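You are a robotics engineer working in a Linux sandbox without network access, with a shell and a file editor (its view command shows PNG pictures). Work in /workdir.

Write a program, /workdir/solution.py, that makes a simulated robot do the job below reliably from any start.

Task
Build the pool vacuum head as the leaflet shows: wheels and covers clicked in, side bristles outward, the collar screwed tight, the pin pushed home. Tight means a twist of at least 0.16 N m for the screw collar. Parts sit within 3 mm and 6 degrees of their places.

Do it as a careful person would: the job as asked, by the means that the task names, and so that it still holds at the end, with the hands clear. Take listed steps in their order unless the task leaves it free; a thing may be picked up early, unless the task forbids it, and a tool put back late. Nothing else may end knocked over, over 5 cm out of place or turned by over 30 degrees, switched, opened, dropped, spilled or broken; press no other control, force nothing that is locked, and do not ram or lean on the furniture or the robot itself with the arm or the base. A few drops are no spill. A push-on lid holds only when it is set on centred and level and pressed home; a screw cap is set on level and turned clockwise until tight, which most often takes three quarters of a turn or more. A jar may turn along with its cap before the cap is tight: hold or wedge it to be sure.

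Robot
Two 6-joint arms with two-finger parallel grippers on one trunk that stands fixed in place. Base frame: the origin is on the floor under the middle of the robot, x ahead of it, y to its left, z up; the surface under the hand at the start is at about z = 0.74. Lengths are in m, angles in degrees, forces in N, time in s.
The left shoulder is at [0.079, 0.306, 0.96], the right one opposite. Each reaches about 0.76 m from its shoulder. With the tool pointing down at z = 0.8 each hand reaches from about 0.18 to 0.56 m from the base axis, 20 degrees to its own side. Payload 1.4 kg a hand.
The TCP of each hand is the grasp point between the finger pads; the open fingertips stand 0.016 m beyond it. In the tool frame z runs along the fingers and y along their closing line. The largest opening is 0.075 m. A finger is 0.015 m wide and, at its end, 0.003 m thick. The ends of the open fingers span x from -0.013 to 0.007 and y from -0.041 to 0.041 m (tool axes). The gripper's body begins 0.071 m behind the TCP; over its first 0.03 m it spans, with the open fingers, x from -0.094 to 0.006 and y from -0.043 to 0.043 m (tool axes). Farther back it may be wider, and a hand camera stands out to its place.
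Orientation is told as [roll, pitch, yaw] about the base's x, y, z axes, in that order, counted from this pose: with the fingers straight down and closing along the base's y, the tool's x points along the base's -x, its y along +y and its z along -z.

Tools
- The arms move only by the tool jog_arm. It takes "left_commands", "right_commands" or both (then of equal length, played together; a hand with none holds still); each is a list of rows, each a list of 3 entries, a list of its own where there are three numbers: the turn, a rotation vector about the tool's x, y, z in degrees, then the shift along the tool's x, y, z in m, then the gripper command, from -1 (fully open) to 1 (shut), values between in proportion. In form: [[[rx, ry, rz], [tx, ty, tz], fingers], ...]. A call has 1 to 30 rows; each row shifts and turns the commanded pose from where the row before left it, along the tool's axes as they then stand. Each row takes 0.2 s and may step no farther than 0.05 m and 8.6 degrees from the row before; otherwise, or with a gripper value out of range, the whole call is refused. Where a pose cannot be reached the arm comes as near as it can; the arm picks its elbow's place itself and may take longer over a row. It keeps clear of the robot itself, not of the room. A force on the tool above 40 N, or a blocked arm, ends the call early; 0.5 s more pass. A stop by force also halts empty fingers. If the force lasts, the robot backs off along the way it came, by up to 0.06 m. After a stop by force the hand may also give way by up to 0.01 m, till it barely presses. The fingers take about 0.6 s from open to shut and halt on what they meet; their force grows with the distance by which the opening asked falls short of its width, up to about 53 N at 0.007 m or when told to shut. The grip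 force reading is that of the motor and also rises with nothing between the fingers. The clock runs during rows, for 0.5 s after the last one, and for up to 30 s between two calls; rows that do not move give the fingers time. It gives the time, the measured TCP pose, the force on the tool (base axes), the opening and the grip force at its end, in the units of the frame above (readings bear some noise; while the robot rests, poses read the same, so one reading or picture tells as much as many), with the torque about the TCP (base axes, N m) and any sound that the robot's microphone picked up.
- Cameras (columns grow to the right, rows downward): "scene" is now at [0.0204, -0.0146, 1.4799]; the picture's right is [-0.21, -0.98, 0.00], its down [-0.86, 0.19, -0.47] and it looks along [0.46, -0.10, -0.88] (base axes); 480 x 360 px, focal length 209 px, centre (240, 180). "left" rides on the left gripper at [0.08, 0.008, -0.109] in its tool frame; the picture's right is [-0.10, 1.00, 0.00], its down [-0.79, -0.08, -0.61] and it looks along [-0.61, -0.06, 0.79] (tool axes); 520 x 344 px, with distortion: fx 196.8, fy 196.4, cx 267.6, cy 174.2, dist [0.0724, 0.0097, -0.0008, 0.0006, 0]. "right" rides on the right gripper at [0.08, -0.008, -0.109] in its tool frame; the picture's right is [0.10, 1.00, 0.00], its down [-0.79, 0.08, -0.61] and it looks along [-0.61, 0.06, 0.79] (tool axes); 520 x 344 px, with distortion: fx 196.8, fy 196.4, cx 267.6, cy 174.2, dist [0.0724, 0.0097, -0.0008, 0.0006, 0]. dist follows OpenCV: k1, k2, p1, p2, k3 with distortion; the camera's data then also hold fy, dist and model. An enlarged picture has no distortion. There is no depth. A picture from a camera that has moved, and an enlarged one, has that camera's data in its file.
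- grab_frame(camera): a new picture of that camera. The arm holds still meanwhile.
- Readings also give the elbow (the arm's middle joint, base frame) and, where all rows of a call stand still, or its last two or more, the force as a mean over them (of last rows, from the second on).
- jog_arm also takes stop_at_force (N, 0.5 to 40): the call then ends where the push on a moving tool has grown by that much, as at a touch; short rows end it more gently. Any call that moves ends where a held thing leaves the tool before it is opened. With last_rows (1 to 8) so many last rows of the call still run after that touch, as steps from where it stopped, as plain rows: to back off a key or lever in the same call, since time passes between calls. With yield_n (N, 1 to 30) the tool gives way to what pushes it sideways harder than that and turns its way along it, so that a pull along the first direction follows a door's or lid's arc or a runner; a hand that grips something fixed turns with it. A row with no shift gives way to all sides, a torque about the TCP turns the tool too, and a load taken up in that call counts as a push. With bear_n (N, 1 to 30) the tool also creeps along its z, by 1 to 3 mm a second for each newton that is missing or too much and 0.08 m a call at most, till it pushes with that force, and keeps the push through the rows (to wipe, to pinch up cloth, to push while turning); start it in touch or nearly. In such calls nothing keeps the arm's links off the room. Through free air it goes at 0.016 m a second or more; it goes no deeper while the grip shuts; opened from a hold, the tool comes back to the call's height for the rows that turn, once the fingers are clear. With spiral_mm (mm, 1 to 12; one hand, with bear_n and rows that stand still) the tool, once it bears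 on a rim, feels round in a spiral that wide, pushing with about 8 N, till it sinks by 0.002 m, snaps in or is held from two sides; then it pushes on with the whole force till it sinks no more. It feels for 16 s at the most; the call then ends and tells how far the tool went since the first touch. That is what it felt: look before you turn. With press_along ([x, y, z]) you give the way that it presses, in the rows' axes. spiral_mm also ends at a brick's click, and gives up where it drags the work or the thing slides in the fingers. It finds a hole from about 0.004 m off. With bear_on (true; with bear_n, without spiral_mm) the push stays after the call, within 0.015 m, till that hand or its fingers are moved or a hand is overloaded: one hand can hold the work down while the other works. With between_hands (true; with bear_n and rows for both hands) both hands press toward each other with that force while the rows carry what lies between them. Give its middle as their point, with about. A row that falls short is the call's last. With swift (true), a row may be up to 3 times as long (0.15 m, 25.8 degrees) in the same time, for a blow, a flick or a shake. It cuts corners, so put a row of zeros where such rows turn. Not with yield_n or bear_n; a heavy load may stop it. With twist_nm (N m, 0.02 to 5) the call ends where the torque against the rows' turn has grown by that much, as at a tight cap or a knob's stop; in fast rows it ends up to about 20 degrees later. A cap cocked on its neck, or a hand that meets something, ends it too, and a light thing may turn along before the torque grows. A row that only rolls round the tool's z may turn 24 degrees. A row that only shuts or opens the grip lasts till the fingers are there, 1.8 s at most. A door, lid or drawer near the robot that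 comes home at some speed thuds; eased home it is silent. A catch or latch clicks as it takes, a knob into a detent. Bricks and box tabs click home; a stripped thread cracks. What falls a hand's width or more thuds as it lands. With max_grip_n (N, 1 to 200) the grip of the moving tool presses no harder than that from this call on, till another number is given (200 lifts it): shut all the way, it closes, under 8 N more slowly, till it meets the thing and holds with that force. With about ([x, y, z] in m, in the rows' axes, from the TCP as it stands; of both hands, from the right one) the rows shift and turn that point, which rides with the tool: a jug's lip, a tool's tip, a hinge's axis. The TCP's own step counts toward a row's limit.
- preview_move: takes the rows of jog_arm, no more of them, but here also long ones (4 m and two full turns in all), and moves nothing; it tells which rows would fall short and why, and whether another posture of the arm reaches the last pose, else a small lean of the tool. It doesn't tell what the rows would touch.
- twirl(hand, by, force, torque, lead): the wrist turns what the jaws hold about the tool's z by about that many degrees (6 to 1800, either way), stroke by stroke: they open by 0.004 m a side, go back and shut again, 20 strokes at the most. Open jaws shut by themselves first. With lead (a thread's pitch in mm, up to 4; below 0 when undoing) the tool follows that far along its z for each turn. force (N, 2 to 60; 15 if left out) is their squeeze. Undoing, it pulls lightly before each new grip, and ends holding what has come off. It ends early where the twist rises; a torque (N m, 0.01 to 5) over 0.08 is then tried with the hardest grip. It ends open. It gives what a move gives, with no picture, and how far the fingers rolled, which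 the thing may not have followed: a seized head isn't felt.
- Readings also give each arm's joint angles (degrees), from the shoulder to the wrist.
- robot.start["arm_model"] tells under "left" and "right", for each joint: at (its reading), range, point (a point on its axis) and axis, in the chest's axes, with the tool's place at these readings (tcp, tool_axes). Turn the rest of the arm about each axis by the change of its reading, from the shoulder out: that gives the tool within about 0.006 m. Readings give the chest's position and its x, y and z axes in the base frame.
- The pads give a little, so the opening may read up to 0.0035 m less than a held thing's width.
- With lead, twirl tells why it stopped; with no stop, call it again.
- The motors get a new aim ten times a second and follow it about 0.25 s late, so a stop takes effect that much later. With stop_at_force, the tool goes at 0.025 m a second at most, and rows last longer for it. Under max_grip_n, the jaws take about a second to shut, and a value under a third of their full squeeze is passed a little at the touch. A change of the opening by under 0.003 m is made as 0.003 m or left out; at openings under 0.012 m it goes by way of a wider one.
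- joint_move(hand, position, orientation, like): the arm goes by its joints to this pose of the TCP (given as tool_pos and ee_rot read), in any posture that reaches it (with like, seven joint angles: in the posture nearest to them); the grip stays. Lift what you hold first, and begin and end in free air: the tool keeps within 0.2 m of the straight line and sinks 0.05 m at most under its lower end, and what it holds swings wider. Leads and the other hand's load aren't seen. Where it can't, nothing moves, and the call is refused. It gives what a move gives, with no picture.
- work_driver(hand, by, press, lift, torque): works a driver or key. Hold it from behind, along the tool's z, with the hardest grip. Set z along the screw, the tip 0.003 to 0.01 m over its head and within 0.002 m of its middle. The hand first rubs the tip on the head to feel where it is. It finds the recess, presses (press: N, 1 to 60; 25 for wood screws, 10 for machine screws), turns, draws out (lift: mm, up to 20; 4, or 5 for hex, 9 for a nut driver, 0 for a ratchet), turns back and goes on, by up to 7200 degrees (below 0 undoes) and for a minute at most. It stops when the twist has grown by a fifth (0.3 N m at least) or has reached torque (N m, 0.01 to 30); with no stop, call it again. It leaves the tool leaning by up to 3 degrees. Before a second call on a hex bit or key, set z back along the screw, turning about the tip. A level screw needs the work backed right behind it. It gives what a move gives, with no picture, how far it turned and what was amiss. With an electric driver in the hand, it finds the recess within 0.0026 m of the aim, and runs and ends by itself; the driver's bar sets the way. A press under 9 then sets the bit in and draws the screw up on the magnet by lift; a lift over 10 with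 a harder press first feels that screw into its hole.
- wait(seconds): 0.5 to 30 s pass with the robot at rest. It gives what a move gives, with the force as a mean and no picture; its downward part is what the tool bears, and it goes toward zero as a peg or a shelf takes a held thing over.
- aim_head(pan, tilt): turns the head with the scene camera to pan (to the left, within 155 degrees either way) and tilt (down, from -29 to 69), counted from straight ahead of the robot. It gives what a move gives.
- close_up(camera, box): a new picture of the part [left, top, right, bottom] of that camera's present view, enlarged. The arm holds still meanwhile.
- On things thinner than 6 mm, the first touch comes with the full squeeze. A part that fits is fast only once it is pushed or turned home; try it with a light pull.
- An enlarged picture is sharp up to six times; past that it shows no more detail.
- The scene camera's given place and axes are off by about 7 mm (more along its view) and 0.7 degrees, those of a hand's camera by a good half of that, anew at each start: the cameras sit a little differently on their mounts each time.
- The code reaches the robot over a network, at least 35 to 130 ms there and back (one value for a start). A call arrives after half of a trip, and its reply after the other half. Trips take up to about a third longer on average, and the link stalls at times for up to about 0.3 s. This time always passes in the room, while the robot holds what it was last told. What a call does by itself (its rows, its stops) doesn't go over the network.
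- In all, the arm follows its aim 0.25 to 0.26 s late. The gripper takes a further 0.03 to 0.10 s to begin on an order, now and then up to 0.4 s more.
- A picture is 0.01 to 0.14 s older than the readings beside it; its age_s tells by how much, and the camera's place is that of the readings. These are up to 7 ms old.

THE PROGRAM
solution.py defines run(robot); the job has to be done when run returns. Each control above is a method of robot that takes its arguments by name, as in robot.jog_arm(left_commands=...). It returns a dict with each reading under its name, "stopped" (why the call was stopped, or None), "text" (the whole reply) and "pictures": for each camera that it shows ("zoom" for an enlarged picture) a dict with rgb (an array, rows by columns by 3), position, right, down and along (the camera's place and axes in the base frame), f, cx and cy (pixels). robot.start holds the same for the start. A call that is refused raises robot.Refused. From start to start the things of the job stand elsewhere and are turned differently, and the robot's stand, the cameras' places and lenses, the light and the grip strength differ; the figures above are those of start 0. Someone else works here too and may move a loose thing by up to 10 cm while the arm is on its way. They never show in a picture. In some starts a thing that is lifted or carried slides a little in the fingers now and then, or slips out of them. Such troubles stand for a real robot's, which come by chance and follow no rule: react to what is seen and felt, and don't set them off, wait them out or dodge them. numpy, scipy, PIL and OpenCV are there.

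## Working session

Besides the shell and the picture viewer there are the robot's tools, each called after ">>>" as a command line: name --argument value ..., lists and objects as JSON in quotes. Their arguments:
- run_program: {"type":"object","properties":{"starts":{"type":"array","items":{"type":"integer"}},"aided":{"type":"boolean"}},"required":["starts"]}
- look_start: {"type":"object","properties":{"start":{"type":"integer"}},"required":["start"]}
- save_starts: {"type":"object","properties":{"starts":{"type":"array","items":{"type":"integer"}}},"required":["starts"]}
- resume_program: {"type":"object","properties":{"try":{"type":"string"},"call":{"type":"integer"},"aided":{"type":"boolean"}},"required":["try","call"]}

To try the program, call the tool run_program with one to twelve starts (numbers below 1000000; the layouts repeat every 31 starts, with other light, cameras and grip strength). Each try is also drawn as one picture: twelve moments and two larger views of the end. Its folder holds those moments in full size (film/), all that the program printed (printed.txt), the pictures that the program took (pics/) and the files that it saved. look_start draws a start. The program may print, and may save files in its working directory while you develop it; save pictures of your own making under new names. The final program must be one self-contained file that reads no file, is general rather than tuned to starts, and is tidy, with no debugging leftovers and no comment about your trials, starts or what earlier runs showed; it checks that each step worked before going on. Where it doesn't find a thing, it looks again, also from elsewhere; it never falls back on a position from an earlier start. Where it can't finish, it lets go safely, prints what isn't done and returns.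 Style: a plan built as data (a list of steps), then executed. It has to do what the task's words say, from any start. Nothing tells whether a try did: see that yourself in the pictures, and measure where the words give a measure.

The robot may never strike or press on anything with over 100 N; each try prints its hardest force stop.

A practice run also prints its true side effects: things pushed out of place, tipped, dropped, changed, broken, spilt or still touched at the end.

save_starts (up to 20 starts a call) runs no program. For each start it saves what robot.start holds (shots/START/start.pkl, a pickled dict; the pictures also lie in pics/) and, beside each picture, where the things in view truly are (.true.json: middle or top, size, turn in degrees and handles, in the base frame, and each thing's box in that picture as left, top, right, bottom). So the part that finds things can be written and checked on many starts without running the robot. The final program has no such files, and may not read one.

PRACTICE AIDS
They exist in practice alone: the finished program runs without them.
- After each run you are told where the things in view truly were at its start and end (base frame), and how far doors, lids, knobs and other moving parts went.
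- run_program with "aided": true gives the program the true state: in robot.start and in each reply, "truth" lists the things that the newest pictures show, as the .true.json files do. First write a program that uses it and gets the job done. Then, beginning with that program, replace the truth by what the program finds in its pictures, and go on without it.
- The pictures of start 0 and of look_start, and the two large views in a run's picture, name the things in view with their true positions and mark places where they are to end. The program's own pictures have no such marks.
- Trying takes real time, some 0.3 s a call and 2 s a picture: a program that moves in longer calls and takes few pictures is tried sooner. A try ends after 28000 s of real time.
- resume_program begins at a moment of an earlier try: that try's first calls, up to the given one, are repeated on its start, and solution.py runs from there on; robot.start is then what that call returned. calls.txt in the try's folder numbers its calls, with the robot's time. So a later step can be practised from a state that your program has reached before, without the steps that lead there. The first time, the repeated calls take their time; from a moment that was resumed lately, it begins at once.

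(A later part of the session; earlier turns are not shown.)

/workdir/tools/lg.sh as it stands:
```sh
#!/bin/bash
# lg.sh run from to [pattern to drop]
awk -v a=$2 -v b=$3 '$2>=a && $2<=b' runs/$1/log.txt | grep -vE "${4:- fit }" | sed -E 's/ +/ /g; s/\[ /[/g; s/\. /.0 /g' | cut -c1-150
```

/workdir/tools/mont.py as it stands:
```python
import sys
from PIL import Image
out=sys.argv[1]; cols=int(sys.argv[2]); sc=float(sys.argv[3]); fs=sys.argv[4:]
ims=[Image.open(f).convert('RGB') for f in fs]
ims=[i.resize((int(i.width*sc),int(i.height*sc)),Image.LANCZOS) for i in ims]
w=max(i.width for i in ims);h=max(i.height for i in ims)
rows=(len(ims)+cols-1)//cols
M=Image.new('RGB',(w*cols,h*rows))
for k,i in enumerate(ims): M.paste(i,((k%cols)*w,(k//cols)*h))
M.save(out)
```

View /workdir/runs/017_start44/film.png

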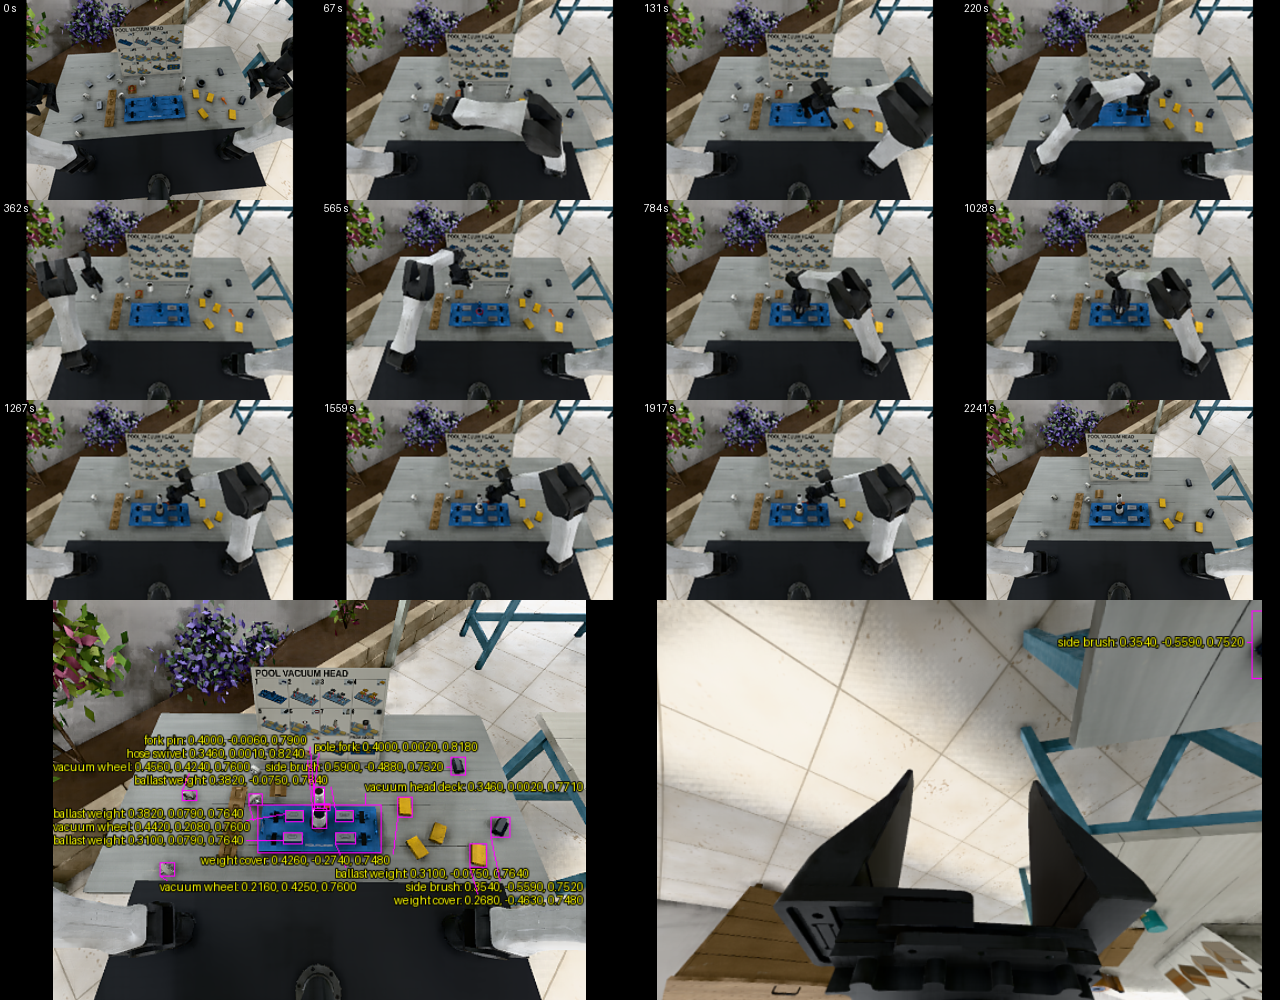

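```bash
cd /workdir; tools/lg.sh 017_start44 480 1080 "fit [0-9]+ (deck|inspect|held)|trim|standing"; cat runs/017_start44/printed.txt | head; ls runs/017_start44
```

```text
 259 480 fit 77 seated weight 0.59 [382.6 77.9 763.5]
 259 480 SEATED weight 0.59 0.67 [-0.2 0.3 -0.8 -0.9 -0.1 -0.1] [-0.2 1.8 1.6] 
 259 480 STATE 08
 259 480 STEP 15 fit the ring real 827 cpu 59
 259 480 choose [1.] False
 263 486 take ring left 1.0 at [496.4 138.5 756.8] w 0.043000000000000003 q [20.5 55.9 69.8 46.9 95.0 15.8]
 269 497 grip 42.2 43.0 12.6
 271 500 held 0.58 [-0.4 -0.0 0.2 -0.1 0.0 0.0 ] w 42.2
 271 500 place True [346.7 1.0 808.2] q [48.4 41.4 86.9 53.5 82.2 -91.3]
 285 521 held 0.62 [0.5 0.1 -0.9 -0.8 -3.5 0.1] w 42.2
 285 521 GATE 14.5 aim [0.0 0.] passed
 292 530 fit 91 seated ring 0.55 [347.7 0.9 792.8]
 292 530 SEATED ring 0.55 0.58 [0.4 -0.5 2.5 -1.3 2.4 -0.0 ] [0.7 -0.5 2.9] 
 292 530 best hold inf left [43.0 37.4 93.5 54.6 95.2 116.0 ] [43.0 37.4 93.5 54.6 95.2 116.0 ]
 292 530 TROUBLE Trouble('neither hand gets at it')
 296 534 fit 93 seated ring 0.6 [347.2 1.1 792.5]
 296 534 SEATED ring 0.60 0.66 [0.5 -0.5 2.2 -2.2 3.6 -0.0 ] [0.8 -0.4 2.4] 
 296 534 STATE 15
 296 534 STEP 16 fit the swivel real 948 cpu 64
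 296 534 choose [0.8] False
 301 547 take swivel left 0.8 at [537.2 64.4 768.8] w 0.0384 q [19.1 65.3 49.8 63.5 81.3 105.0 ]
 311 563 grip 36.900000000000006 38.4 26.7
 313 565 held 0.37 [0.5 0.1 0.8 -0.0 0.4 -0.0 ] w 36.9
 313 565 place True [348.6 4.6 843.4] q [36.5 36.3 90.4 54.4 82.0 91.5]
 317 573 held 0.48 [0.6 0.0 -1.2 0.1 -0.1 0.0 ] w 36.9
 328 588 GATE 11 aim [0.0 0.] passed
 331 592 press 6 [1.3 -1.5 10.2]
 336 598 fit 107 seated swivel 0.62 [346.1 0.6 823.2]
 336 598 SEATED swivel 0.62 0.62 [-0.4 -0.2 2.3 -1.1 0.8 0.0 ] [-0.5 -0.3 2.7] 
 336 598 STATE 16
 336 598 STEP 17 fit the collar real 1087 cpu 68
 336 598 choose [2.4] False
 342 614 take collar right 2.4 at [499.9 -327.2 752.3] w 0.055 q [-3.1 58.8 65.7 54.6 90.1 -2.0 ]
 347 622 grip 54.699999999999996 55.0 31.5
 349 624 held 0.59 [-0.1 0.1 -0.3 -0.2 0.1 -0.0 ] w 54.7
 349 624 place True [346.3 1.0 803.3] q [52.7 38.1 94.0 46.7 89.2 -95.3]
 359 640 GATE 77 aim [0.0 0.] passed
 372 657 GATE 56 aim [0.0 0.] passed
 375 663 press 4 [0.3 0.1 10.2]
 380 668 fit 125 seated collar 0.46 [346.2 1.6 800.3]
 380 668 SEATED collar 0.46 0.45 [0.1 -0.1 14.8 -0.4 0.2 -0.0 ] [0.4 -0.3 15.7] 
 380 668 best hold inf left [43.0 36.6 93.5 55.4 95.1 116.0 ] [43.0 36.6 93.5 55.4 95.1 116.0 ]
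 380 668 TROUBLE Trouble('neither hand gets at it')
 384 673 fit 127 seated collar 0.49 [346.1 2.0 799.2]
 384 673 SEATED collar 0.49 0.52 [-0.0 -0.0 13.9 -0.5 -0.5 0.0 ] [0.2 -0.1 15.2] 
 384 673 STATE 17
 384 673 STEP 18 screw the collar tight real 1281 cpu 74
 384 673 best hold 2.3 right [47.3 48.4 75.9 54.0 89.4 -1.2] [42.3 44.8 82.8 51.1 89.7 53.8]
 397 703 stroke 0 w 54.3 [-0.0 -1.4 -0.6 0.2 -0.0 -59.4] [0.09, -0.11, 0.05] [-2.0 -1.9 -0.3]
 401 706 fit 132 seated collar 0.48 [346.2 1.7 799.3]
 401 706 SEATED collar 0.48 0.48 [-0.1 -0.1 14.3 0.0 0.2 -0.0 ] [-0.2 -0.1 14.5] 
 401 706 deck moved [0.3 -0.2 0.1 -0.1 -0.1 0.2]
 406 723 stroke 1 w 54.7 [0.1 -0.3 -0.6 0.2 0.1 -59.3] [0.05, 0.0, 0.05] [1.1 1.9 -0.1]
 410 726 fit 135 seated collar 0.51 [346.8 1.2 798.9]
 410 726 SEATED collar 0.51 0.50 [-0.2 -0.0 13.9 0.0 0.3 -0.0 ] [-0.2 -0.0 14.0 ] 
 410 726 deck moved [0.3 0.1 0.1 0.1 -0.1 0.1]
 416 744 KEYS {'stopped in row 22 (right hand)': 'the torque grew by the amount asked; the commanded pose is now the measured one'}
 416 744 STOPPED stopped in row 22 (right hand): the torque grew by the amount asked; the commanded pose is now the measured one | time: 744.5 left_to
 417 745 halted stopped in row 22 (right hand): the torque grew by the amount asked; the commanded pose is now the measured one
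 417 745 stroke 2 w 55.1 [-0.6 0.3 -0.7 -0.4 -0.0 -51.9] [0.09, 0.01, 0.0] [0.1 -0.4 0.7]
 421 748 fit 138 seated collar 0.56 [346.8 1.5 798.5]
 421 748 SEATED collar 0.56 0.55 [-0.2 0.0 13.5 0.1 0.2 -0.0 ] [-0.2 0.0 13.6] 
 421 748 deck moved [-0.4 0.5 -0.0 0.1 -0.0 0.2]
 426 763 stroke 3 w 54.7 [-0.1 0.2 -0.4 0.3 -0.0 -59.5] [-0.04, -0.01, 0.08] [0.5 0.6 -0.3]
 430 766 fit 141 seated collar 0.57 [346.7 1.5 798.1]
 430 766 SEATED collar 0.57 0.57 [-0.2 -0.1 13.0 -0.1 0.2 0.0 ] [-0.2 -0.1 13.1] 
 430 766 deck moved [-0.7 0.8 0.2 0.1 0.1 0.2]
 435 784 stroke 4 w 55.1 [-0.1 -0.5 -0.4 0.1 0.2 -59.6] [-0.14, 0.13, 0.03] [-0.7 -0.2 0.4]
 439 787 fit 144 seated collar 0.53 [347.0 1.2 797.7]
 439 787 SEATED collar 0.53 0.54 [-0.2 -0.1 12.5 0.2 0.2 -0.0 ] [-0.2 -0.1 12.6] 
 439 787 deck moved [0.1 0.0 0.2 0.2 0.0 0.2]
 444 804 stroke 5 w 54.3 [0.4 -0.9 -0.5 0.2 -0.0 -59.5] [0.12, 0.05, 0.08] [3.8 2.3 0.5]
 448 807 fit 147 seated collar 0.55 [346.7 1.8 797.0 ]
 448 807 SEATED collar 0.55 0.55 [-0.2 -0.1 12.1 0.0 0.2 -0.0 ] [-0.3 -0.0 12.3] 
 448 807 deck moved [-0.9 1.1 0.1 0.1 0.1 0.3]
 453 825 stroke 6 w 55.1 [0.2 -1.6 -0.7 0.4 -0.8 -59.3] [0.0, 0.05, 0.12] [4.2 3.0 1.3]
 457 828 fit 150 seated collar 0.51 [346.7 1.9 796.4]
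 457 828 SEATED collar 0.51 0.51 [-0.2 -0.1 11.6 0.1 0.3 -0.0 ] [-0.3 -0.0 11.9] 
 457 828 deck moved [-0.6 0.7 -0.4 -0.0 0.5 0.2]
 462 845 stroke 7 w 54.7 [0.1 -1.9 -0.5 0.6 -0.5 -59.5] [-0.1, 0.02, 0.09] [2.1 2.2 -0.1]
 466 848 fit 153 seated collar 0.52 [346.5 1.5 795.9]
 466 848 SEATED collar 0.52 0.49 [-0.2 -0.0 11.0 -0.0 0.1 -0.0 ] [-0.1 0.0 11.0 ] 
 466 848 deck moved [-1.9 1.3 -0.2 -0.1 0.4 0.4]
 471 864 STOPPED stopped in row 22 (right hand): the torque grew by the amount asked; the commanded pose is now the measured one | time: 863.7 left_to
 472 864 halted stopped in row 22 (right hand): the torque grew by the amount asked; the commanded pose is now the measured one
 472 864 stroke 8 w 54.3 [1.1 -1.9 -0.4 0.5 -0.9 -51.5] [-0.03, 0.0, -0.04] [0.7 1.7 0.3]
 476 867 fit 156 seated collar 0.53 [347.0 1.4 795.7]
 476 867 SEATED collar 0.53 0.53 [-0.2 0.1 10.6 -0.0 -0.0 -0.0 ] [-0.3 0.1 10.8] 
 476 867 deck moved [-0.2 0.0 0.1 -0.0 0.4 0.1]
 482 885 stroke 9 w 54.7 [-0.3 -0.2 -0.2 0.1 0.2 -59.2] [0.28, -0.1, 0.03] [-0.3 -1.4 -0.9]
 486 888 fit 159 seated collar 0.55 [347.3 1.5 795.4]
 486 888 SEATED collar 0.55 0.56 [-0.2 -0.0 10.1 -0.0 0.1 -0.0 ] [-0.2 0.0 10.2] 
 486 888 deck moved [0.2 0.3 0.4 0.1 -0.0 0.2]
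 492 905 stroke 10 w 54.7 [-0.2 -1.7 -0.6 0.3 -0.9 -59.3] [0.14, -0.09, 0.02] [-1.7 -2.2 -0.2]
 496 907 fit 162 seated collar 0.56 [346.5 1.7 794.2]
 496 907 SEATED collar 0.56 0.56 [0.0 -0.1 9.2 0.3 0.1 0.0 ] [0.0 -0.1 9.2] 
 496 907 deck moved [-0.5 0.2 -0.3 -0.2 0.7 0.2]
 501 924 stroke 11 w 55.1 [-0.2 -1.1 -0.7 0.4 -0.3 -59.5] [0.09, -0.08, 0.06] [-0.6 -1.6 -0.6]
 505 926 fit 165 seated collar 0.55 [346.6 1.9 793.7]
 505 926 SEATED collar 0.55 0.54 [0.0 -0.1 8.7 0.2 0.1 -0.0 ] [-0.0 -0.0 8.8] 
 505 926 deck moved [-0.4 0.2 -0.1 -0.0 0.1 0.2]
 510 945 stroke 12 w 54.3 [-0.3 -1.3 -0.7 0.5 -0.5 -59.4] [-0.12, -0.14, 0.09] [-3.0 -3.3 -0.7]
 514 947 fit 168 seated collar 0.57 [347.0 1.7 793.4]
 514 947 SEATED collar 0.57 0.57 [-0.1 -0.1 8.5 0.2 0.0 -0.0 ] [-0.0 -0.1 8.4] 
 514 947 deck moved [-0.5 0.3 0.0 -0.0 0.2 0.1]
 519 966 KEYS {'stopped in row 26 (right hand)': 'the torque grew by the amount asked; the commanded pose is now the measured one'}
 519 966 STOPPED stopped in row 26 (right hand): the torque grew by the amount asked; the commanded pose is now the measured one | time: 965.5 left_to
 520 966 halted stopped in row 26 (right hand): the torque grew by the amount asked; the commanded pose is now the measured one
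 520 966 stroke 13 w 54.7 [0.9 -1.8 -0.5 0.5 -0.8 -59.6] [-0.13, 0.1, 0.0] [0.2 0.8 0.2]
 524 969 fit 171 seated collar 0.57 [347.6 1.1 792.7]
 524 969 SEATED collar 0.57 0.57 [0.0 -0.1 7.7 0.0 0.1 -0.0 ] [-0.0 -0.1 7.8] 
 524 969 deck moved [0.1 0.5 0.0 0.1 0.2 0.1]
 530 988 stroke 14 w 55.1 [-0.9 0.5 -0.6 0.0 -0.3 -59.2] [0.23, 0.04, 0.06] [0.9 -1.2 0.6]
 534 990 fit 174 seated collar 0.57 [346.2 2.3 792.6]
 534 990 SEATED collar 0.57 0.56 [-0.1 -0.0 7.5 -0.3 0.1 0.0 ] [-0.1 -0.0 7.6] 
 534 990 deck moved [-1.3 1.1 0.2 -0.0 0.4 0.3]
 539 1009 stroke 15 w 54.3 [0.4 -1.6 -0.6 0.6 -0.5 -59.9] [-0.07, -0.07, 0.02] [0.9 1.4 0.0 ]
 543 1011 fit 177 seated collar 0.56 [347.3 1.3 792.1]
 543 1011 SEATED collar 0.56 0.53 [-0.2 -0.0 7.3 -0.1 0.1 0.0 ] [-0.0 0.1 6.9] 
 543 1011 deck moved [-0.6 0.3 -0.5 -0.0 0.4 0.2]
 549 1028 stroke 16 w 54.7 [-1.1 0.2 -0.7 0.0 -0.4 -58.7] [0.57, -0.22, 0.07] [-1.0 -2.7 0.0 ]
 553 1032 fit 180 seated collar 0.56 [346.4 2.5 791.4]
 553 1032 SEATED collar 0.56 0.55 [-0.1 -0.0 6.5 -0.2 0.3 -0.0 ] [-0.1 0.1 6.6] 
 553 1032 deck moved [-0.7 1.0 -0.2 0.1 0.0 0.2]
 558 1051 stroke 17 w 54.7 [-0.2 -0.7 -0.6 0.7 -0.3 -59.6] [-0.06, 0.12, 0.09] [2.4 0.3 1.0 ]
 562 1054 fit 183 seated collar 0.55 [346.1 2.7 790.9]
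 562 1054 SEATED collar 0.55 0.55 [-0.2 -0.1 6.1 -0.0 0.2 0.0 ] [-0.2 -0.0 6.2] 
 562 1054 deck moved [-1.5 1.5 -0.3 -0.0 0.6 0.4]
 567 1067 KEYS {'stopped in row 12 (right hand)': 'the torque grew by the amount asked; the commanded pose is now the measured one'}
 567 1067 STOPPED stopped in row 12 (right hand): the torque grew by the amount asked; the commanded pose is now the measured one | time: 1067.0 left_
 568 1068 halted stopped in row 12 (right hand): the torque grew by the amount asked; the commanded pose is now the measured one
 568 1068 stroke 18 w 54.3 [-0.2 0.3 -0.5 0.6 -0.7 -23.1] [-0.29, -0.02, -0.01] [-0.5 0.2 -0.3]
 572 1071 fit 186 seated collar 0.55 [346.9 1.6 791.2]
 572 1071 SEATED collar 0.55 0.54 [-0.1 -0.0 6.3 0.2 0.5 0.0 ] [-0.1 0.0 6.2] 
 572 1071 deck moved [-0.3 0.2 -0.3 -0.1 0.3 0.1]
 573 1074 STATE 18
 573 1074 STEP 19 fit the fork real 2579 cpu 102
 573 1074 choose [0.5] False
calls.txt
data.pkl
film
film.png
log.txt
ov
pics
printed.txt
solution.py
state
```

```bash
cd /workdir; tools/lg.sh 017_start31 1074 1530 "fit [0-9]+ |trim|standing|deck moved|halted" | cut -c1-120; grep -h "SEATED collar" runs/017_start3[237]/log.txt | cut -c1-120
```

```text
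 701 1074 STATE 16
 701 1074 STEP 17 fit the collar real 2453 cpu 111
 701 1074 choose [2.7] False
 707 1086 take collar right 2.7 at [544.6 -143.7 752.2] w 0.055 q [9.3 65.5 55.7 61.1 80.9 98.7]
 712 1093 grip 54.4 55.0 31.2
 714 1095 held 0.54 [-0.1 -0.0 -0.0 -0.0 -0.1 -0.0 ] w 54.4
 714 1095 place True [346.8 -134.3 801.9] q [40.7 29.5 113.7 41.8 100.6 -79.9]
 720 1108 held 0.50 [0.6 -0.1 1.0 0.7 -3.2 0.2] w 54.2
 725 1114 GATE 77 aim [0.0 0.] passed
 730 1122 GATE 56 aim [0.0 0.] passed
 733 1129 press 4 [-2.6 -1.1 11.4]
 738 1134 SEATED collar 0.61 0.62 [0.1 -0.0 14.4 -0.7 -0.2 -0.0 ] [0.1 -0.1 14.7] 
 738 1134 best hold inf left [56.0 59.3 52.1 69.3 92.8 116.0 ] [56.0 59.3 52.1 69.3 92.8 116.0 ]
 738 1134 TROUBLE Trouble('neither hand gets at it')
 742 1138 SEATED collar 0.61 0.62 [-0.1 0.0 14.4 -0.1 -0.2 -0.0 ] [-0.1 0.0 14.9] 
 742 1138 best hold inf left [56.0 59.5 51.7 69.6 92.8 116.0 ] [56.0 59.5 51.7 69.6 92.8 116.0 ]
 742 1138 TROUBLE Trouble('neither hand gets at it')
 746 1142 SEATED collar 0.61 0.58 [0.0 0.0 14.0 -0.1 -0.1 0.0 ] [0.0 0.1 14.2] 
 746 1142 STATE 17
 746 1142 STEP 18 screw the collar tight real 2588 cpu 117
 746 1142 best hold 2.3 right [30.7 34.6 102.6 46.4 90.8 -20.5] [24.1 33.8 104.0 45.9 91.0 32.9]
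 757 1165 stroke 0 w 54.4 [0.0 0.0 -0.7 -0.3 0.5 -59.5] [0.25, -0.07, 0.04] [1.1 -1.5 0.7]
 761 1168 SEATED collar 0.53 0.53 [-0.1 -0.0 14.3 0.2 0.1 0.0 ] [-0.2 -0.0 14.5] 
 769 1190 stroke 1 w 55.0 [0.7 -1.1 -0.2 0.5 -1.0 -59.3] [-0.22, -0.11, 0.07] [1.5 1.4 -0.9]
 773 1193 SEATED collar 0.53 0.53 [-0.0 -0.1 13.7 0.2 0.0 0.0 ] [-0.1 -0.1 13.8] 
 778 1209 stroke 2 w 54.8 [0.3 -0.7 -0.6 0.4 -0.8 -59.4] [0.13, -0.15, 0.03] [1.3 0.7 0.2]
 782 1212 SEATED collar 0.55 0.55 [0.0 -0.1 13.1 0.1 0.1 -0.0 ] [-0.0 -0.1 13.2] 
 788 1230 stroke 3 w 54.4 [0.5 -1.2 -0.4 0.2 -0.8 -59.4] [0.09, -0.14, 0.04] [1.6 0.7 0.5]
 792 1232 SEATED collar 0.55 0.55 [-0.0 -0.1 12.6 0.2 -0.0 -0.0 ] [-0.1 -0.1 12.7] 
 798 1251 stroke 4 w 55.2 [-0.1 -0.5 -0.6 0.3 -0.5 -59.5] [0.1, -0.16, 0.01] [-0.1 -0.6 1.1]
 802 1253 SEATED collar 0.56 0.56 [-0.1 -0.0 12.2 0.2 0.1 0.0 ] [-0.1 -0.0 12.3] 
 809 1273 stroke 5 w 54.8 [0.2 -0.7 -0.6 0.2 -0.2 -59.1] [0.13, -0.12, 0.06] [-0.3 -1.4 0.9]
 813 1275 SEATED collar 0.56 0.55 [-0.0 -0.1 11.6 0.2 0.0 0.0 ] [-0.1 -0.1 11.8] 
 818 1291 stroke 6 w 54.6 [0.4 -0.5 -0.5 0.3 -0.3 -59.3] [-0.18, 0.0, 0.08] [1.4 0.6 0.2]
 822 1294 SEATED collar 0.54 0.55 [-0.1 -0.1 11.3 0.3 0.0 -0.0 ] [-0.1 -0.1 11.4] 
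 827 1311 stroke 7 w 55.0 [0.6 -1.6 -0.7 0.5 -0.9 -59.4] [-0.05, -0.03, 0.03] [2.3 1.2 0.2]
 831 1313 SEATED collar 0.51 0.51 [-0.1 -0.1 10.8 -0.1 0.1 0.0 ] [-0.1 -0.1 10.8] 
 836 1331 stroke 8 w 54.4 [0.6 -1.8 -0.3 0.3 -0.6 -59.8] [-0.03, 0.07, 0.05] [1.8 0.7 0.9]
 840 1333 SEATED collar 0.54 0.54 [-0.1 -0.1 10.4 0.0 0.0 0.0 ] [-0.2 -0.1 10.4] 
 845 1351 stroke 9 w 54.8 [0.2 -0.5 -0.7 -0.2 0.4 -59.2] [0.21, -0.04, 0.03] [2.0 0.9 0.9]
 849 1353 SEATED collar 0.56 0.56 [-0.1 -0.1 9.9 -0.0 0.2 -0.0 ] [-0.2 -0.1 10.1] 
 854 1370 stroke 10 w 55.0 [-0.1 -1.0 -0.6 0.2 -0.6 -59.5] [-0.09, -0.04, 0.01] [-1.7 -0.7 -0.8]
 858 1373 SEATED collar 0.55 0.55 [-0.1 -0.1 9.4 0.0 0.1 0.0 ] [-0.1 -0.1 9.4] 
 863 1389 stroke 11 w 54.4 [0.1 -1.2 -0.6 0.2 -0.5 -59.1] [0.07, -0.2, 0.08] [-0.2 -0.9 0.1]
 867 1392 SEATED collar 0.55 0.54 [-0.2 -0.0 8.9 0.0 0.2 0.0 ] [-0.2 -0.0 9.0 ] 
 872 1407 stroke 12 w 54.8 [0.2 -0.5 -0.5 0.2 -0.2 -59.9] [0.01, -0.07, 0.0] [2.8 0.6 0.8]
 876 1410 SEATED collar 0.52 0.52 [-0.1 -0.1 8.4 0.1 0.2 -0.0 ] [-0.2 -0.0 8.5] 
 882 1428 stroke 13 w 55.0 [0.4 -1.1 -0.7 0.0 0.3 -59.5] [0.08, 0.03, 0.01] [2.3 1.0 -0.6]
 886 1430 SEATED collar 0.54 0.54 [-0.1 -0.0 7.7 0.3 0.1 0.0 ] [-0.2 -0.0 8.1] 
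 892 1448 stroke 14 w 54.4 [0.4 -0.7 -0.5 -0.2 -0.1 -58.9] [0.23, -0.23, 0.03] [1.2 0.0 -0.9]
 896 1451 SEATED collar 0.55 0.55 [-0.1 -0.0 7.4 0.2 0.0 -0.0 ] [-0.2 -0.0 7.5] 
 901 1467 stroke 15 w 55.2 [0.5 -1.7 -0.3 0.2 -0.5 -59.2] [-0.01, -0.17, 0.13] [0.6 -0.5 1.5]
 905 1470 SEATED collar 0.54 0.54 [-0.1 -0.1 6.8 0.1 0.2 -0.0 ] [-0.2 -0.1 6.9] 
 911 1488 stroke 16 w 54.8 [0.3 -0.8 -0.5 -0.1 0.6 -59.7] [0.23, 0.0, 0.06] [-0.4 -0.7 0.1]
 915 1491 SEATED collar 0.53 0.53 [-0.1 -0.1 6.4 0.1 0.1 0.0 ] [-0.2 -0.1 6.5] 
 921 1508 stroke 17 w 54.6 [0.6 -1.3 -0.5 0.1 -0.1 -58.2] [0.17, -0.04, 0.22] [1.3 -0.8 -0.2]
 925 1511 SEATED collar 0.53 0.53 [-0.1 -0.0 5.9 0.0 0.2 0.0 ] [-0.1 -0.0 6.0 ] 
 930 1522 KEYS {'stopped in row 8 (right hand)': 'the torque grew by the amount asked; the commanded pose is now the mea
 930 1522 STOPPED stopped in row 8 (right hand): the torque grew by the amount asked; the commanded pose is now the meas
 931 1523 stroke 18 w 55.2 [-0.8 1.1 -0.4 0.1 -0.2 -11.6] [-0.01, -0.11, 0.09] [-2.7 -1.9 0.1]
 935 1526 SEATED collar 0.53 0.53 [-0.0 0.0 5.9 0.2 0.7 -0.0 ] [-0.1 -0.1 6.1] 
 936 1529 STATE 18
 936 1529 STEP 19 fit the fork real 3517 cpu 142
 936 1529 choose [0.6] False
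 518   842 SEATED collar 0.49 0.50 [ 0.1  0.1 14.6  0.2 -0.  -0. ] [ 0.1  0.2 14.9] 
 522   846 SEATED collar 0.48 0.48 [-0.1 -0.1 14.5 -0.3 -0.1  0. ] [-0.1 -0.2 15. ] 
 526   850 SEATED collar 0.49 0.50 [ 0.   0.  14.6 -0.4  0.  -0. ] [ 0.   0.  14.7] 
 380   623 SEATED collar 0.53 0.52 [-0.   0.  14.9 -0.2 -0.3  0. ] [ 0.1 -0.  15.2] 
 384   628 SEATED collar 0.54 0.53 [ 0.1  0.1 14.8  0.2 -0.4  0. ] [ 0.2 -0.  15.3] 
 388   632 SEATED collar 0.59 0.57 [ 0.  -0.1 15.   0.1 -0.3 -0. ] [ 0.2 -0.2 15.8] 
 442   720 SEATED collar 0.51 0.51 [ 0.   0.1 14.9  0.4  0.2  0. ] [ 0.1  0.2 15.6] 
 446   725 SEATED collar 0.51 0.52 [-0.   0.1 15.1  0.5 -0.3 -0. ] [-0.   0.4 16.7] 
 450   729 SEATED collar 0.57 0.57 [ 0.  -0.1 14.5  0.1 -1.  -0. ] [ 0.1 -0.  14.9] 
```

```bash
cd /workdir; ls runs/017_start44/ov | grep -E "collar|ring|swivel" | tr '\n' ' '; python tools/mont.py tmp/m.png 3 1 runs/017_start44/ov/{093_seated_ring,107_seated_swivel,125_seated_collar,186_seated_collar}.jpg $(ls runs/017_start31/ov/*seated_collar.jpg | sed -n '1p;$p')
```

```text
078_inspect_ring.jpg 079_inspect_ring.jpg 080_inspect_ring.jpg 081_held_ring.jpg 083_held_ring.jpg 085_held_ring.jpg 087_held_ring.jpg 089_held_ring.jpg 091_seated_ring.jpg 093_seated_ring.jpg 094_inspect_swivel.jpg 095_inspect_swivel.jpg 096_inspect_swivel.jpg 097_held_swivel.jpg 099_held_swivel.jpg 101_held_swivel.jpg 103_held_swivel.jpg 105_held_swivel.jpg 107_seated_swivel.jpg 108_inspect_collar.jpg 109_inspect_collar.jpg 110_inspect_collar.jpg 111_held_collar.jpg 113_held_collar.jpg 115_held_collar.jpg 117_held_collar.jpg 119_held_collar.jpg 121_held_collar.jpg 123_held_collar.jpg 125_seated_collar.jpg 127_seated_collar.jpg 132_seated_collar.jpg 135_seated_collar.jpg 138_seated_collar.jpg 141_seated_collar.jpg 144_seated_collar.jpg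 147_seated_collar.jpg 150_seated_collar.jpg 153_seated_collar.jpg 156_seated_collar.jpg 159_seated_collar.jpg 162_seated_collar.jpg 165_seated_collar.jpg 168_seated_collar.jpg 171_seated_collar.jpg 174_seated_collar.jpg 177_seated_collar.jpg 180_seated_collar.jpg 183_seated_collar.jpg 186_seated_collar.jpg 
```

View /workdir/tmp/m.png

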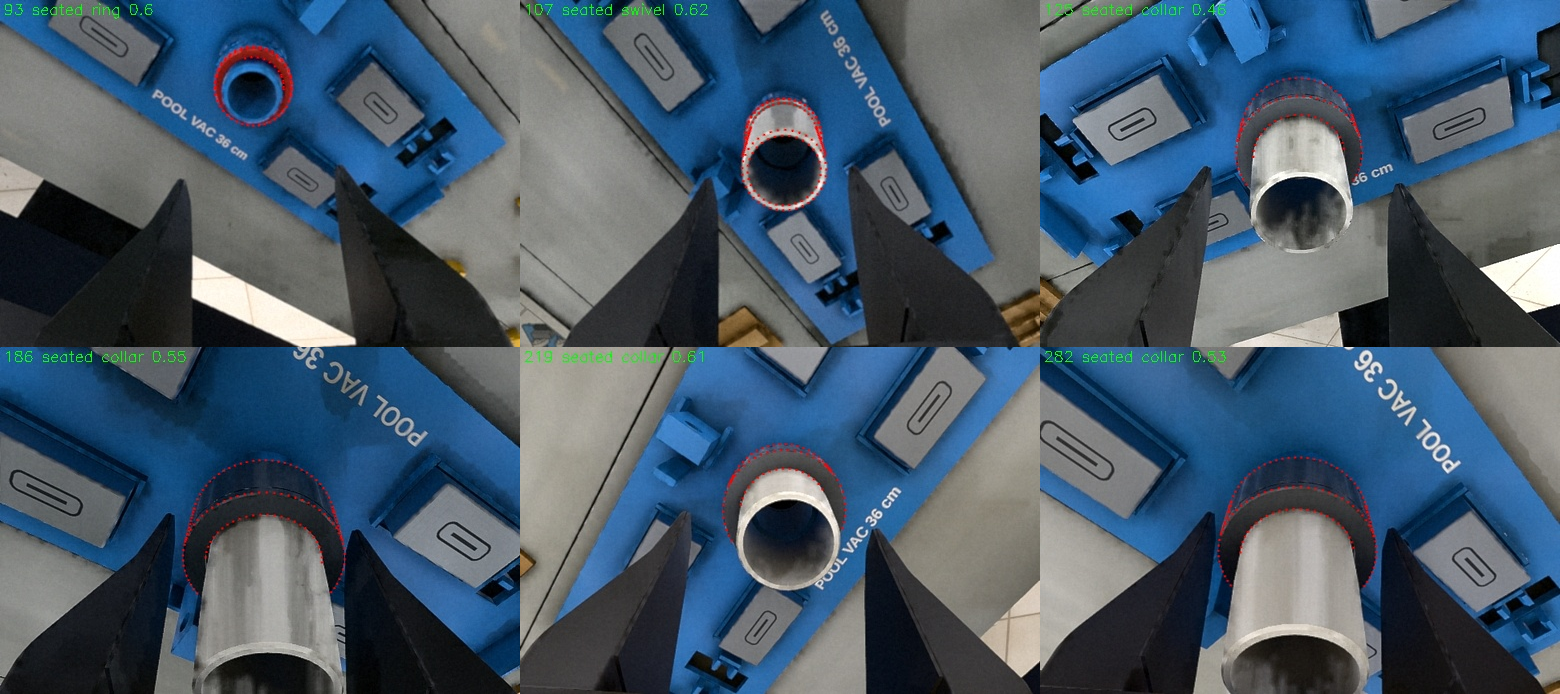

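```bash
cd /workdir; tools/lg.sh 017_start32 432 672 "fit [0-9]+ " | cut -c1-110 | head -120
```

```text
 232 432 SEATED weight 0.64 0.72 [-0.2 0.3 -1.1 -0.7 -0.3 0.4] [-0.3 1.7 1.3] 
 232 432 STATE 07
 232 432 STEP 8 fit the weight no.0 4 real 688 cpu 53
 232 432 choose [1.8] False
 236 440 take weight left 1.8 at [261.5 278.7 749.3] w 0.0296 q [10.7 27.6 128.7 32.4 94.1 -15.7]
 241 446 trim 1 [0.0 0.5 0.0 -0.6 1.3 0.7]
 242 448 grip 29.6 29.6 47.3
 244 451 held 0.55 [0.0 -0.1 0.0 -0.2 0.9 0.5] w 29.6
 244 451 place True [333.5 -37.4 780.4] q [56.0 62.7 56.3 66.0 96.1 -36.1]
 249 459 held 0.56 [0.3 0.1 -0.5 0.0 -2.0 0.2] w 29.6
 249 459 standing 60.5 [1.6 -0.2] [-2.2 -0.2 0.1]
 252 461 standing 11.5 [1.0 -1.2] [-0.7 0.4 -0.5]
 254 465 trim 2 [0.0 -0.4 0.0 0.4 -0.1 -0.2]
 256 467 standing 2.8 [-0.9 0.4] [0.3 1.4 -0.1]
 256 467 GATE 5 aim [0.0 0.] BLOCKED farther 0.6
 260 473 trim 4 [0.0 1.3 0.0 0.0 0.1 0.1]
 262 475 standing 3.2 [-0.4 -0.3] [-0.2 1.8 -0.0 ]
 262 475 GATE 5 aim [0.2 -0.2] BLOCKED farther 1.9
 268 484 trim 6 [0.0 -1.3 0.0 -0.3 0.2 0.0 ]
 270 486 standing 6.0 [0.7 -0.2] [-0.5 1.5 -0.2]
 270 486 GATE 5 aim [0.4 -0.4] BLOCKED farther 1.2
 273 491 trim 3 [0.0 1.8 0.0 -0.2 0.1 0.1]
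 275 493 standing 1.9 [-1.2 1.3] [0.6 2.6 -0.2]
 275 493 GATE 5 aim [-1.0 -1.] BLOCKED farther 3.3
 278 495 standing 10.1 [3.6 -3.5] [-1.7 -0.8 0.4]
 279 497 trim 1 [0.0 -0.4 0.0 -0.2 0.2 -0.4]
 281 500 standing 8.3 [1.9 -1.1] [-1.1 -0.4 0.3]
 281 500 GATE 5 aim [1.4 1.0 ] BLOCKED farther 1.2
 285 506 trim 4 [0.0 -0.7 0.0 -0.2 -0.3 -0.4]
 287 508 standing 6.5 [-2.3 -0.7] [-0.7 0.6 0.5]
 287 508 GATE 5 aim [-2.0 -0.6] BLOCKED farther 0.1
 289 512 trim 2 [0.0 2.1 0.0 0.2 0.4 -0.4]
 291 514 standing 4.7 [0.3 1.3] [0.6 0.3 0.2]
 291 514 GATE 5 aim [1.0 1.8] BLOCKED farther 0.4
 295 520 trim 4 [0.0 0.3 0.0 0.3 0.2 -0.4]
 297 522 standing 5.2 [-0.6 -3.2] [-1.0 0.5 0.4]
 297 522 GATE 5 aim [0.0 -2.4] BLOCKED farther 0.2
 301 528 trim 4 [0.0 0.5 0.0 -0.5 -0.1 -0.1]
 303 530 standing 3.9 [2.2 0.8] [-0.0 -0.5 0.1]
 303 530 GATE 5 aim [2.6 0.2] BLOCKED farther 1.0
 309 539 trim 6 [0.0 1.6 0.0 -0.4 0.2 -0.2]
 311 542 standing 6.9 [-1.7 0.1] [-0.1 0.7 0.3]
 311 542 GATE 5 aim [-2.6 1.4] BLOCKED farther -0.4
 316 549 trim 5 [0.0 1.0 0.0 0.4 0.1 -0.2]
 318 551 standing 4.7 [1.3 -1.7] [-0.6 0.2 0.4]
 318 551 GATE 5 aim [1.4 -1.4] BLOCKED farther -0.2
 321 556 trim 3 [0.0 -1.4 0.0 -0.1 -0.1 -0.3]
 323 558 standing 5.2 [1.2 2.4] [0.9 0.0 0.2]
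 323 558 GATE 5 aim [0.2 3.2] BLOCKED farther -0.3
 331 569 trim 8 [0.0 1.1 0.0 -0.4 0.0 -0.3]
 333 571 standing 5.1 [-3.3 2.7] [0.9 1.8 0.4]
 333 571 GATE 5 aim [-2.2 2.4] BLOCKED farther -0.4
 336 576 trim 3 [0.0 2.4 0.0 0.1 -0.2 0.3]
 338 579 standing 4.9 [-2.8 -1.6] [-0.4 2.4 -0.2]
 338 579 GATE 5 aim [-2.8 -2.4] BLOCKED farther -0.3
 341 582 standing 13.3 [2.7 -4.5] [-1.3 -0.8 -0.3]
 344 586 trim 3 [0.0 2.3 0.0 0.4 0.3 0.4]
 346 588 standing 3.6 [3.4 -0.4] [0.1 -1.0 -0.2]
 346 588 GATE 5 aim [3.6 -0.8] BLOCKED farther 0.7
 352 598 trim 6 [0.0 -2.1 0.0 0.1 -0.3 0.0 ]
 354 600 standing 5.5 [1.0 -3.6] [-0.8 0.1 -0.0 ]
 354 600 GATE 5 aim [1.0 -3.6] BLOCKED farther 0.3
 362 612 trim 8 [0.0 1.5 0.0 0.1 0.0 0.3]
 364 615 standing 5.3 [3.9 2.1] [1.8 -0.2 -0.2]
 364 615 GATE 5 aim [3.0 2.8] BLOCKED farther 0.1
 364 615 TROUBLE Trouble('the weight does not go in')
 365 618 place False [431.7 123.5 763.7] q [34.6 53.6 79.5 49.1 102.3 -57.4]
 368 624 held 0.49 [-0.7 -0.1 1.1 -0.3 -0.6 0.1] w 29.6
 372 631 choose [0.] True
 376 634 take weight left 0.0 at [430.9 128.1 748.8] w 0.0296 q [29.9 47.8 87.0 42.6 90.4 -62.6]
 384 646 trim 4 [0.0 0.4 0.0 -0.1 0.0 -0.6]
 385 648 grip 29.6 29.6 46.9
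 387 650 held 0.63 [1.1 -0.0 -0.1 -0.0 0.6 0.2] w 29.6
 387 650 place True [333.1 -34.2 781.7] q [53.2 50.2 77.4 47.0 88.9 -38.3]
 392 658 standing 56.9 [1.4 0.3] [0.5 -0.2 0.5]
 395 661 standing 13.4 [2.9 -2.5] [-0.7 -0.9 0.0 ]
 396 662 trim 1 [0.0 2.2 0.0 -0.0 0.1 -0.0 ]
 398 665 standing 1.5 [-0.8 0.3] [0.2 0.7 -0.3]
 398 665 GATE 5 aim [0.0 0.] passed
 399 667 press 6 [-2.9 3.3 6.6]
 404 671 SEATED weight 0.64 0.69 [-0.4 0.3 -0.8 -0.7 -0.6 0.2] [-0.5 1.3 0.7] 
 404 671 STATE 08
 404 671 STEP 15 fit the ring real 1224 cpu 65
 404 671 choose [1.7] False
```

```bash
cd /workdir; awk '$2>=448 && $2<=515' runs/017_start32/log.txt | grep -E "fit [0-9]+ " | awk '{print $2,$4,$5,$6,$7}' | tr '\n' ';'; python tools/mont.py tmp/m.png 3 1 $(ls runs/017_start32/ov/*held_weight.jpg | awk -F/ '{split($4,a,"_"); if (a[1]>=78) print}' | sed -n '1,9p')
```

```text
451 67 held weight 0.55;459 69 held weight 0.56;461 71 held weight 0.58;467 73 held weight 0.64;475 75 held weight 0.68;486 77 held weight 0.61;493 79 held weight 0.65;495 81 held weight 0.55;500 83 held weight 0.57;508 85 held weight 0.62;514 87 held weight 0.63;
```

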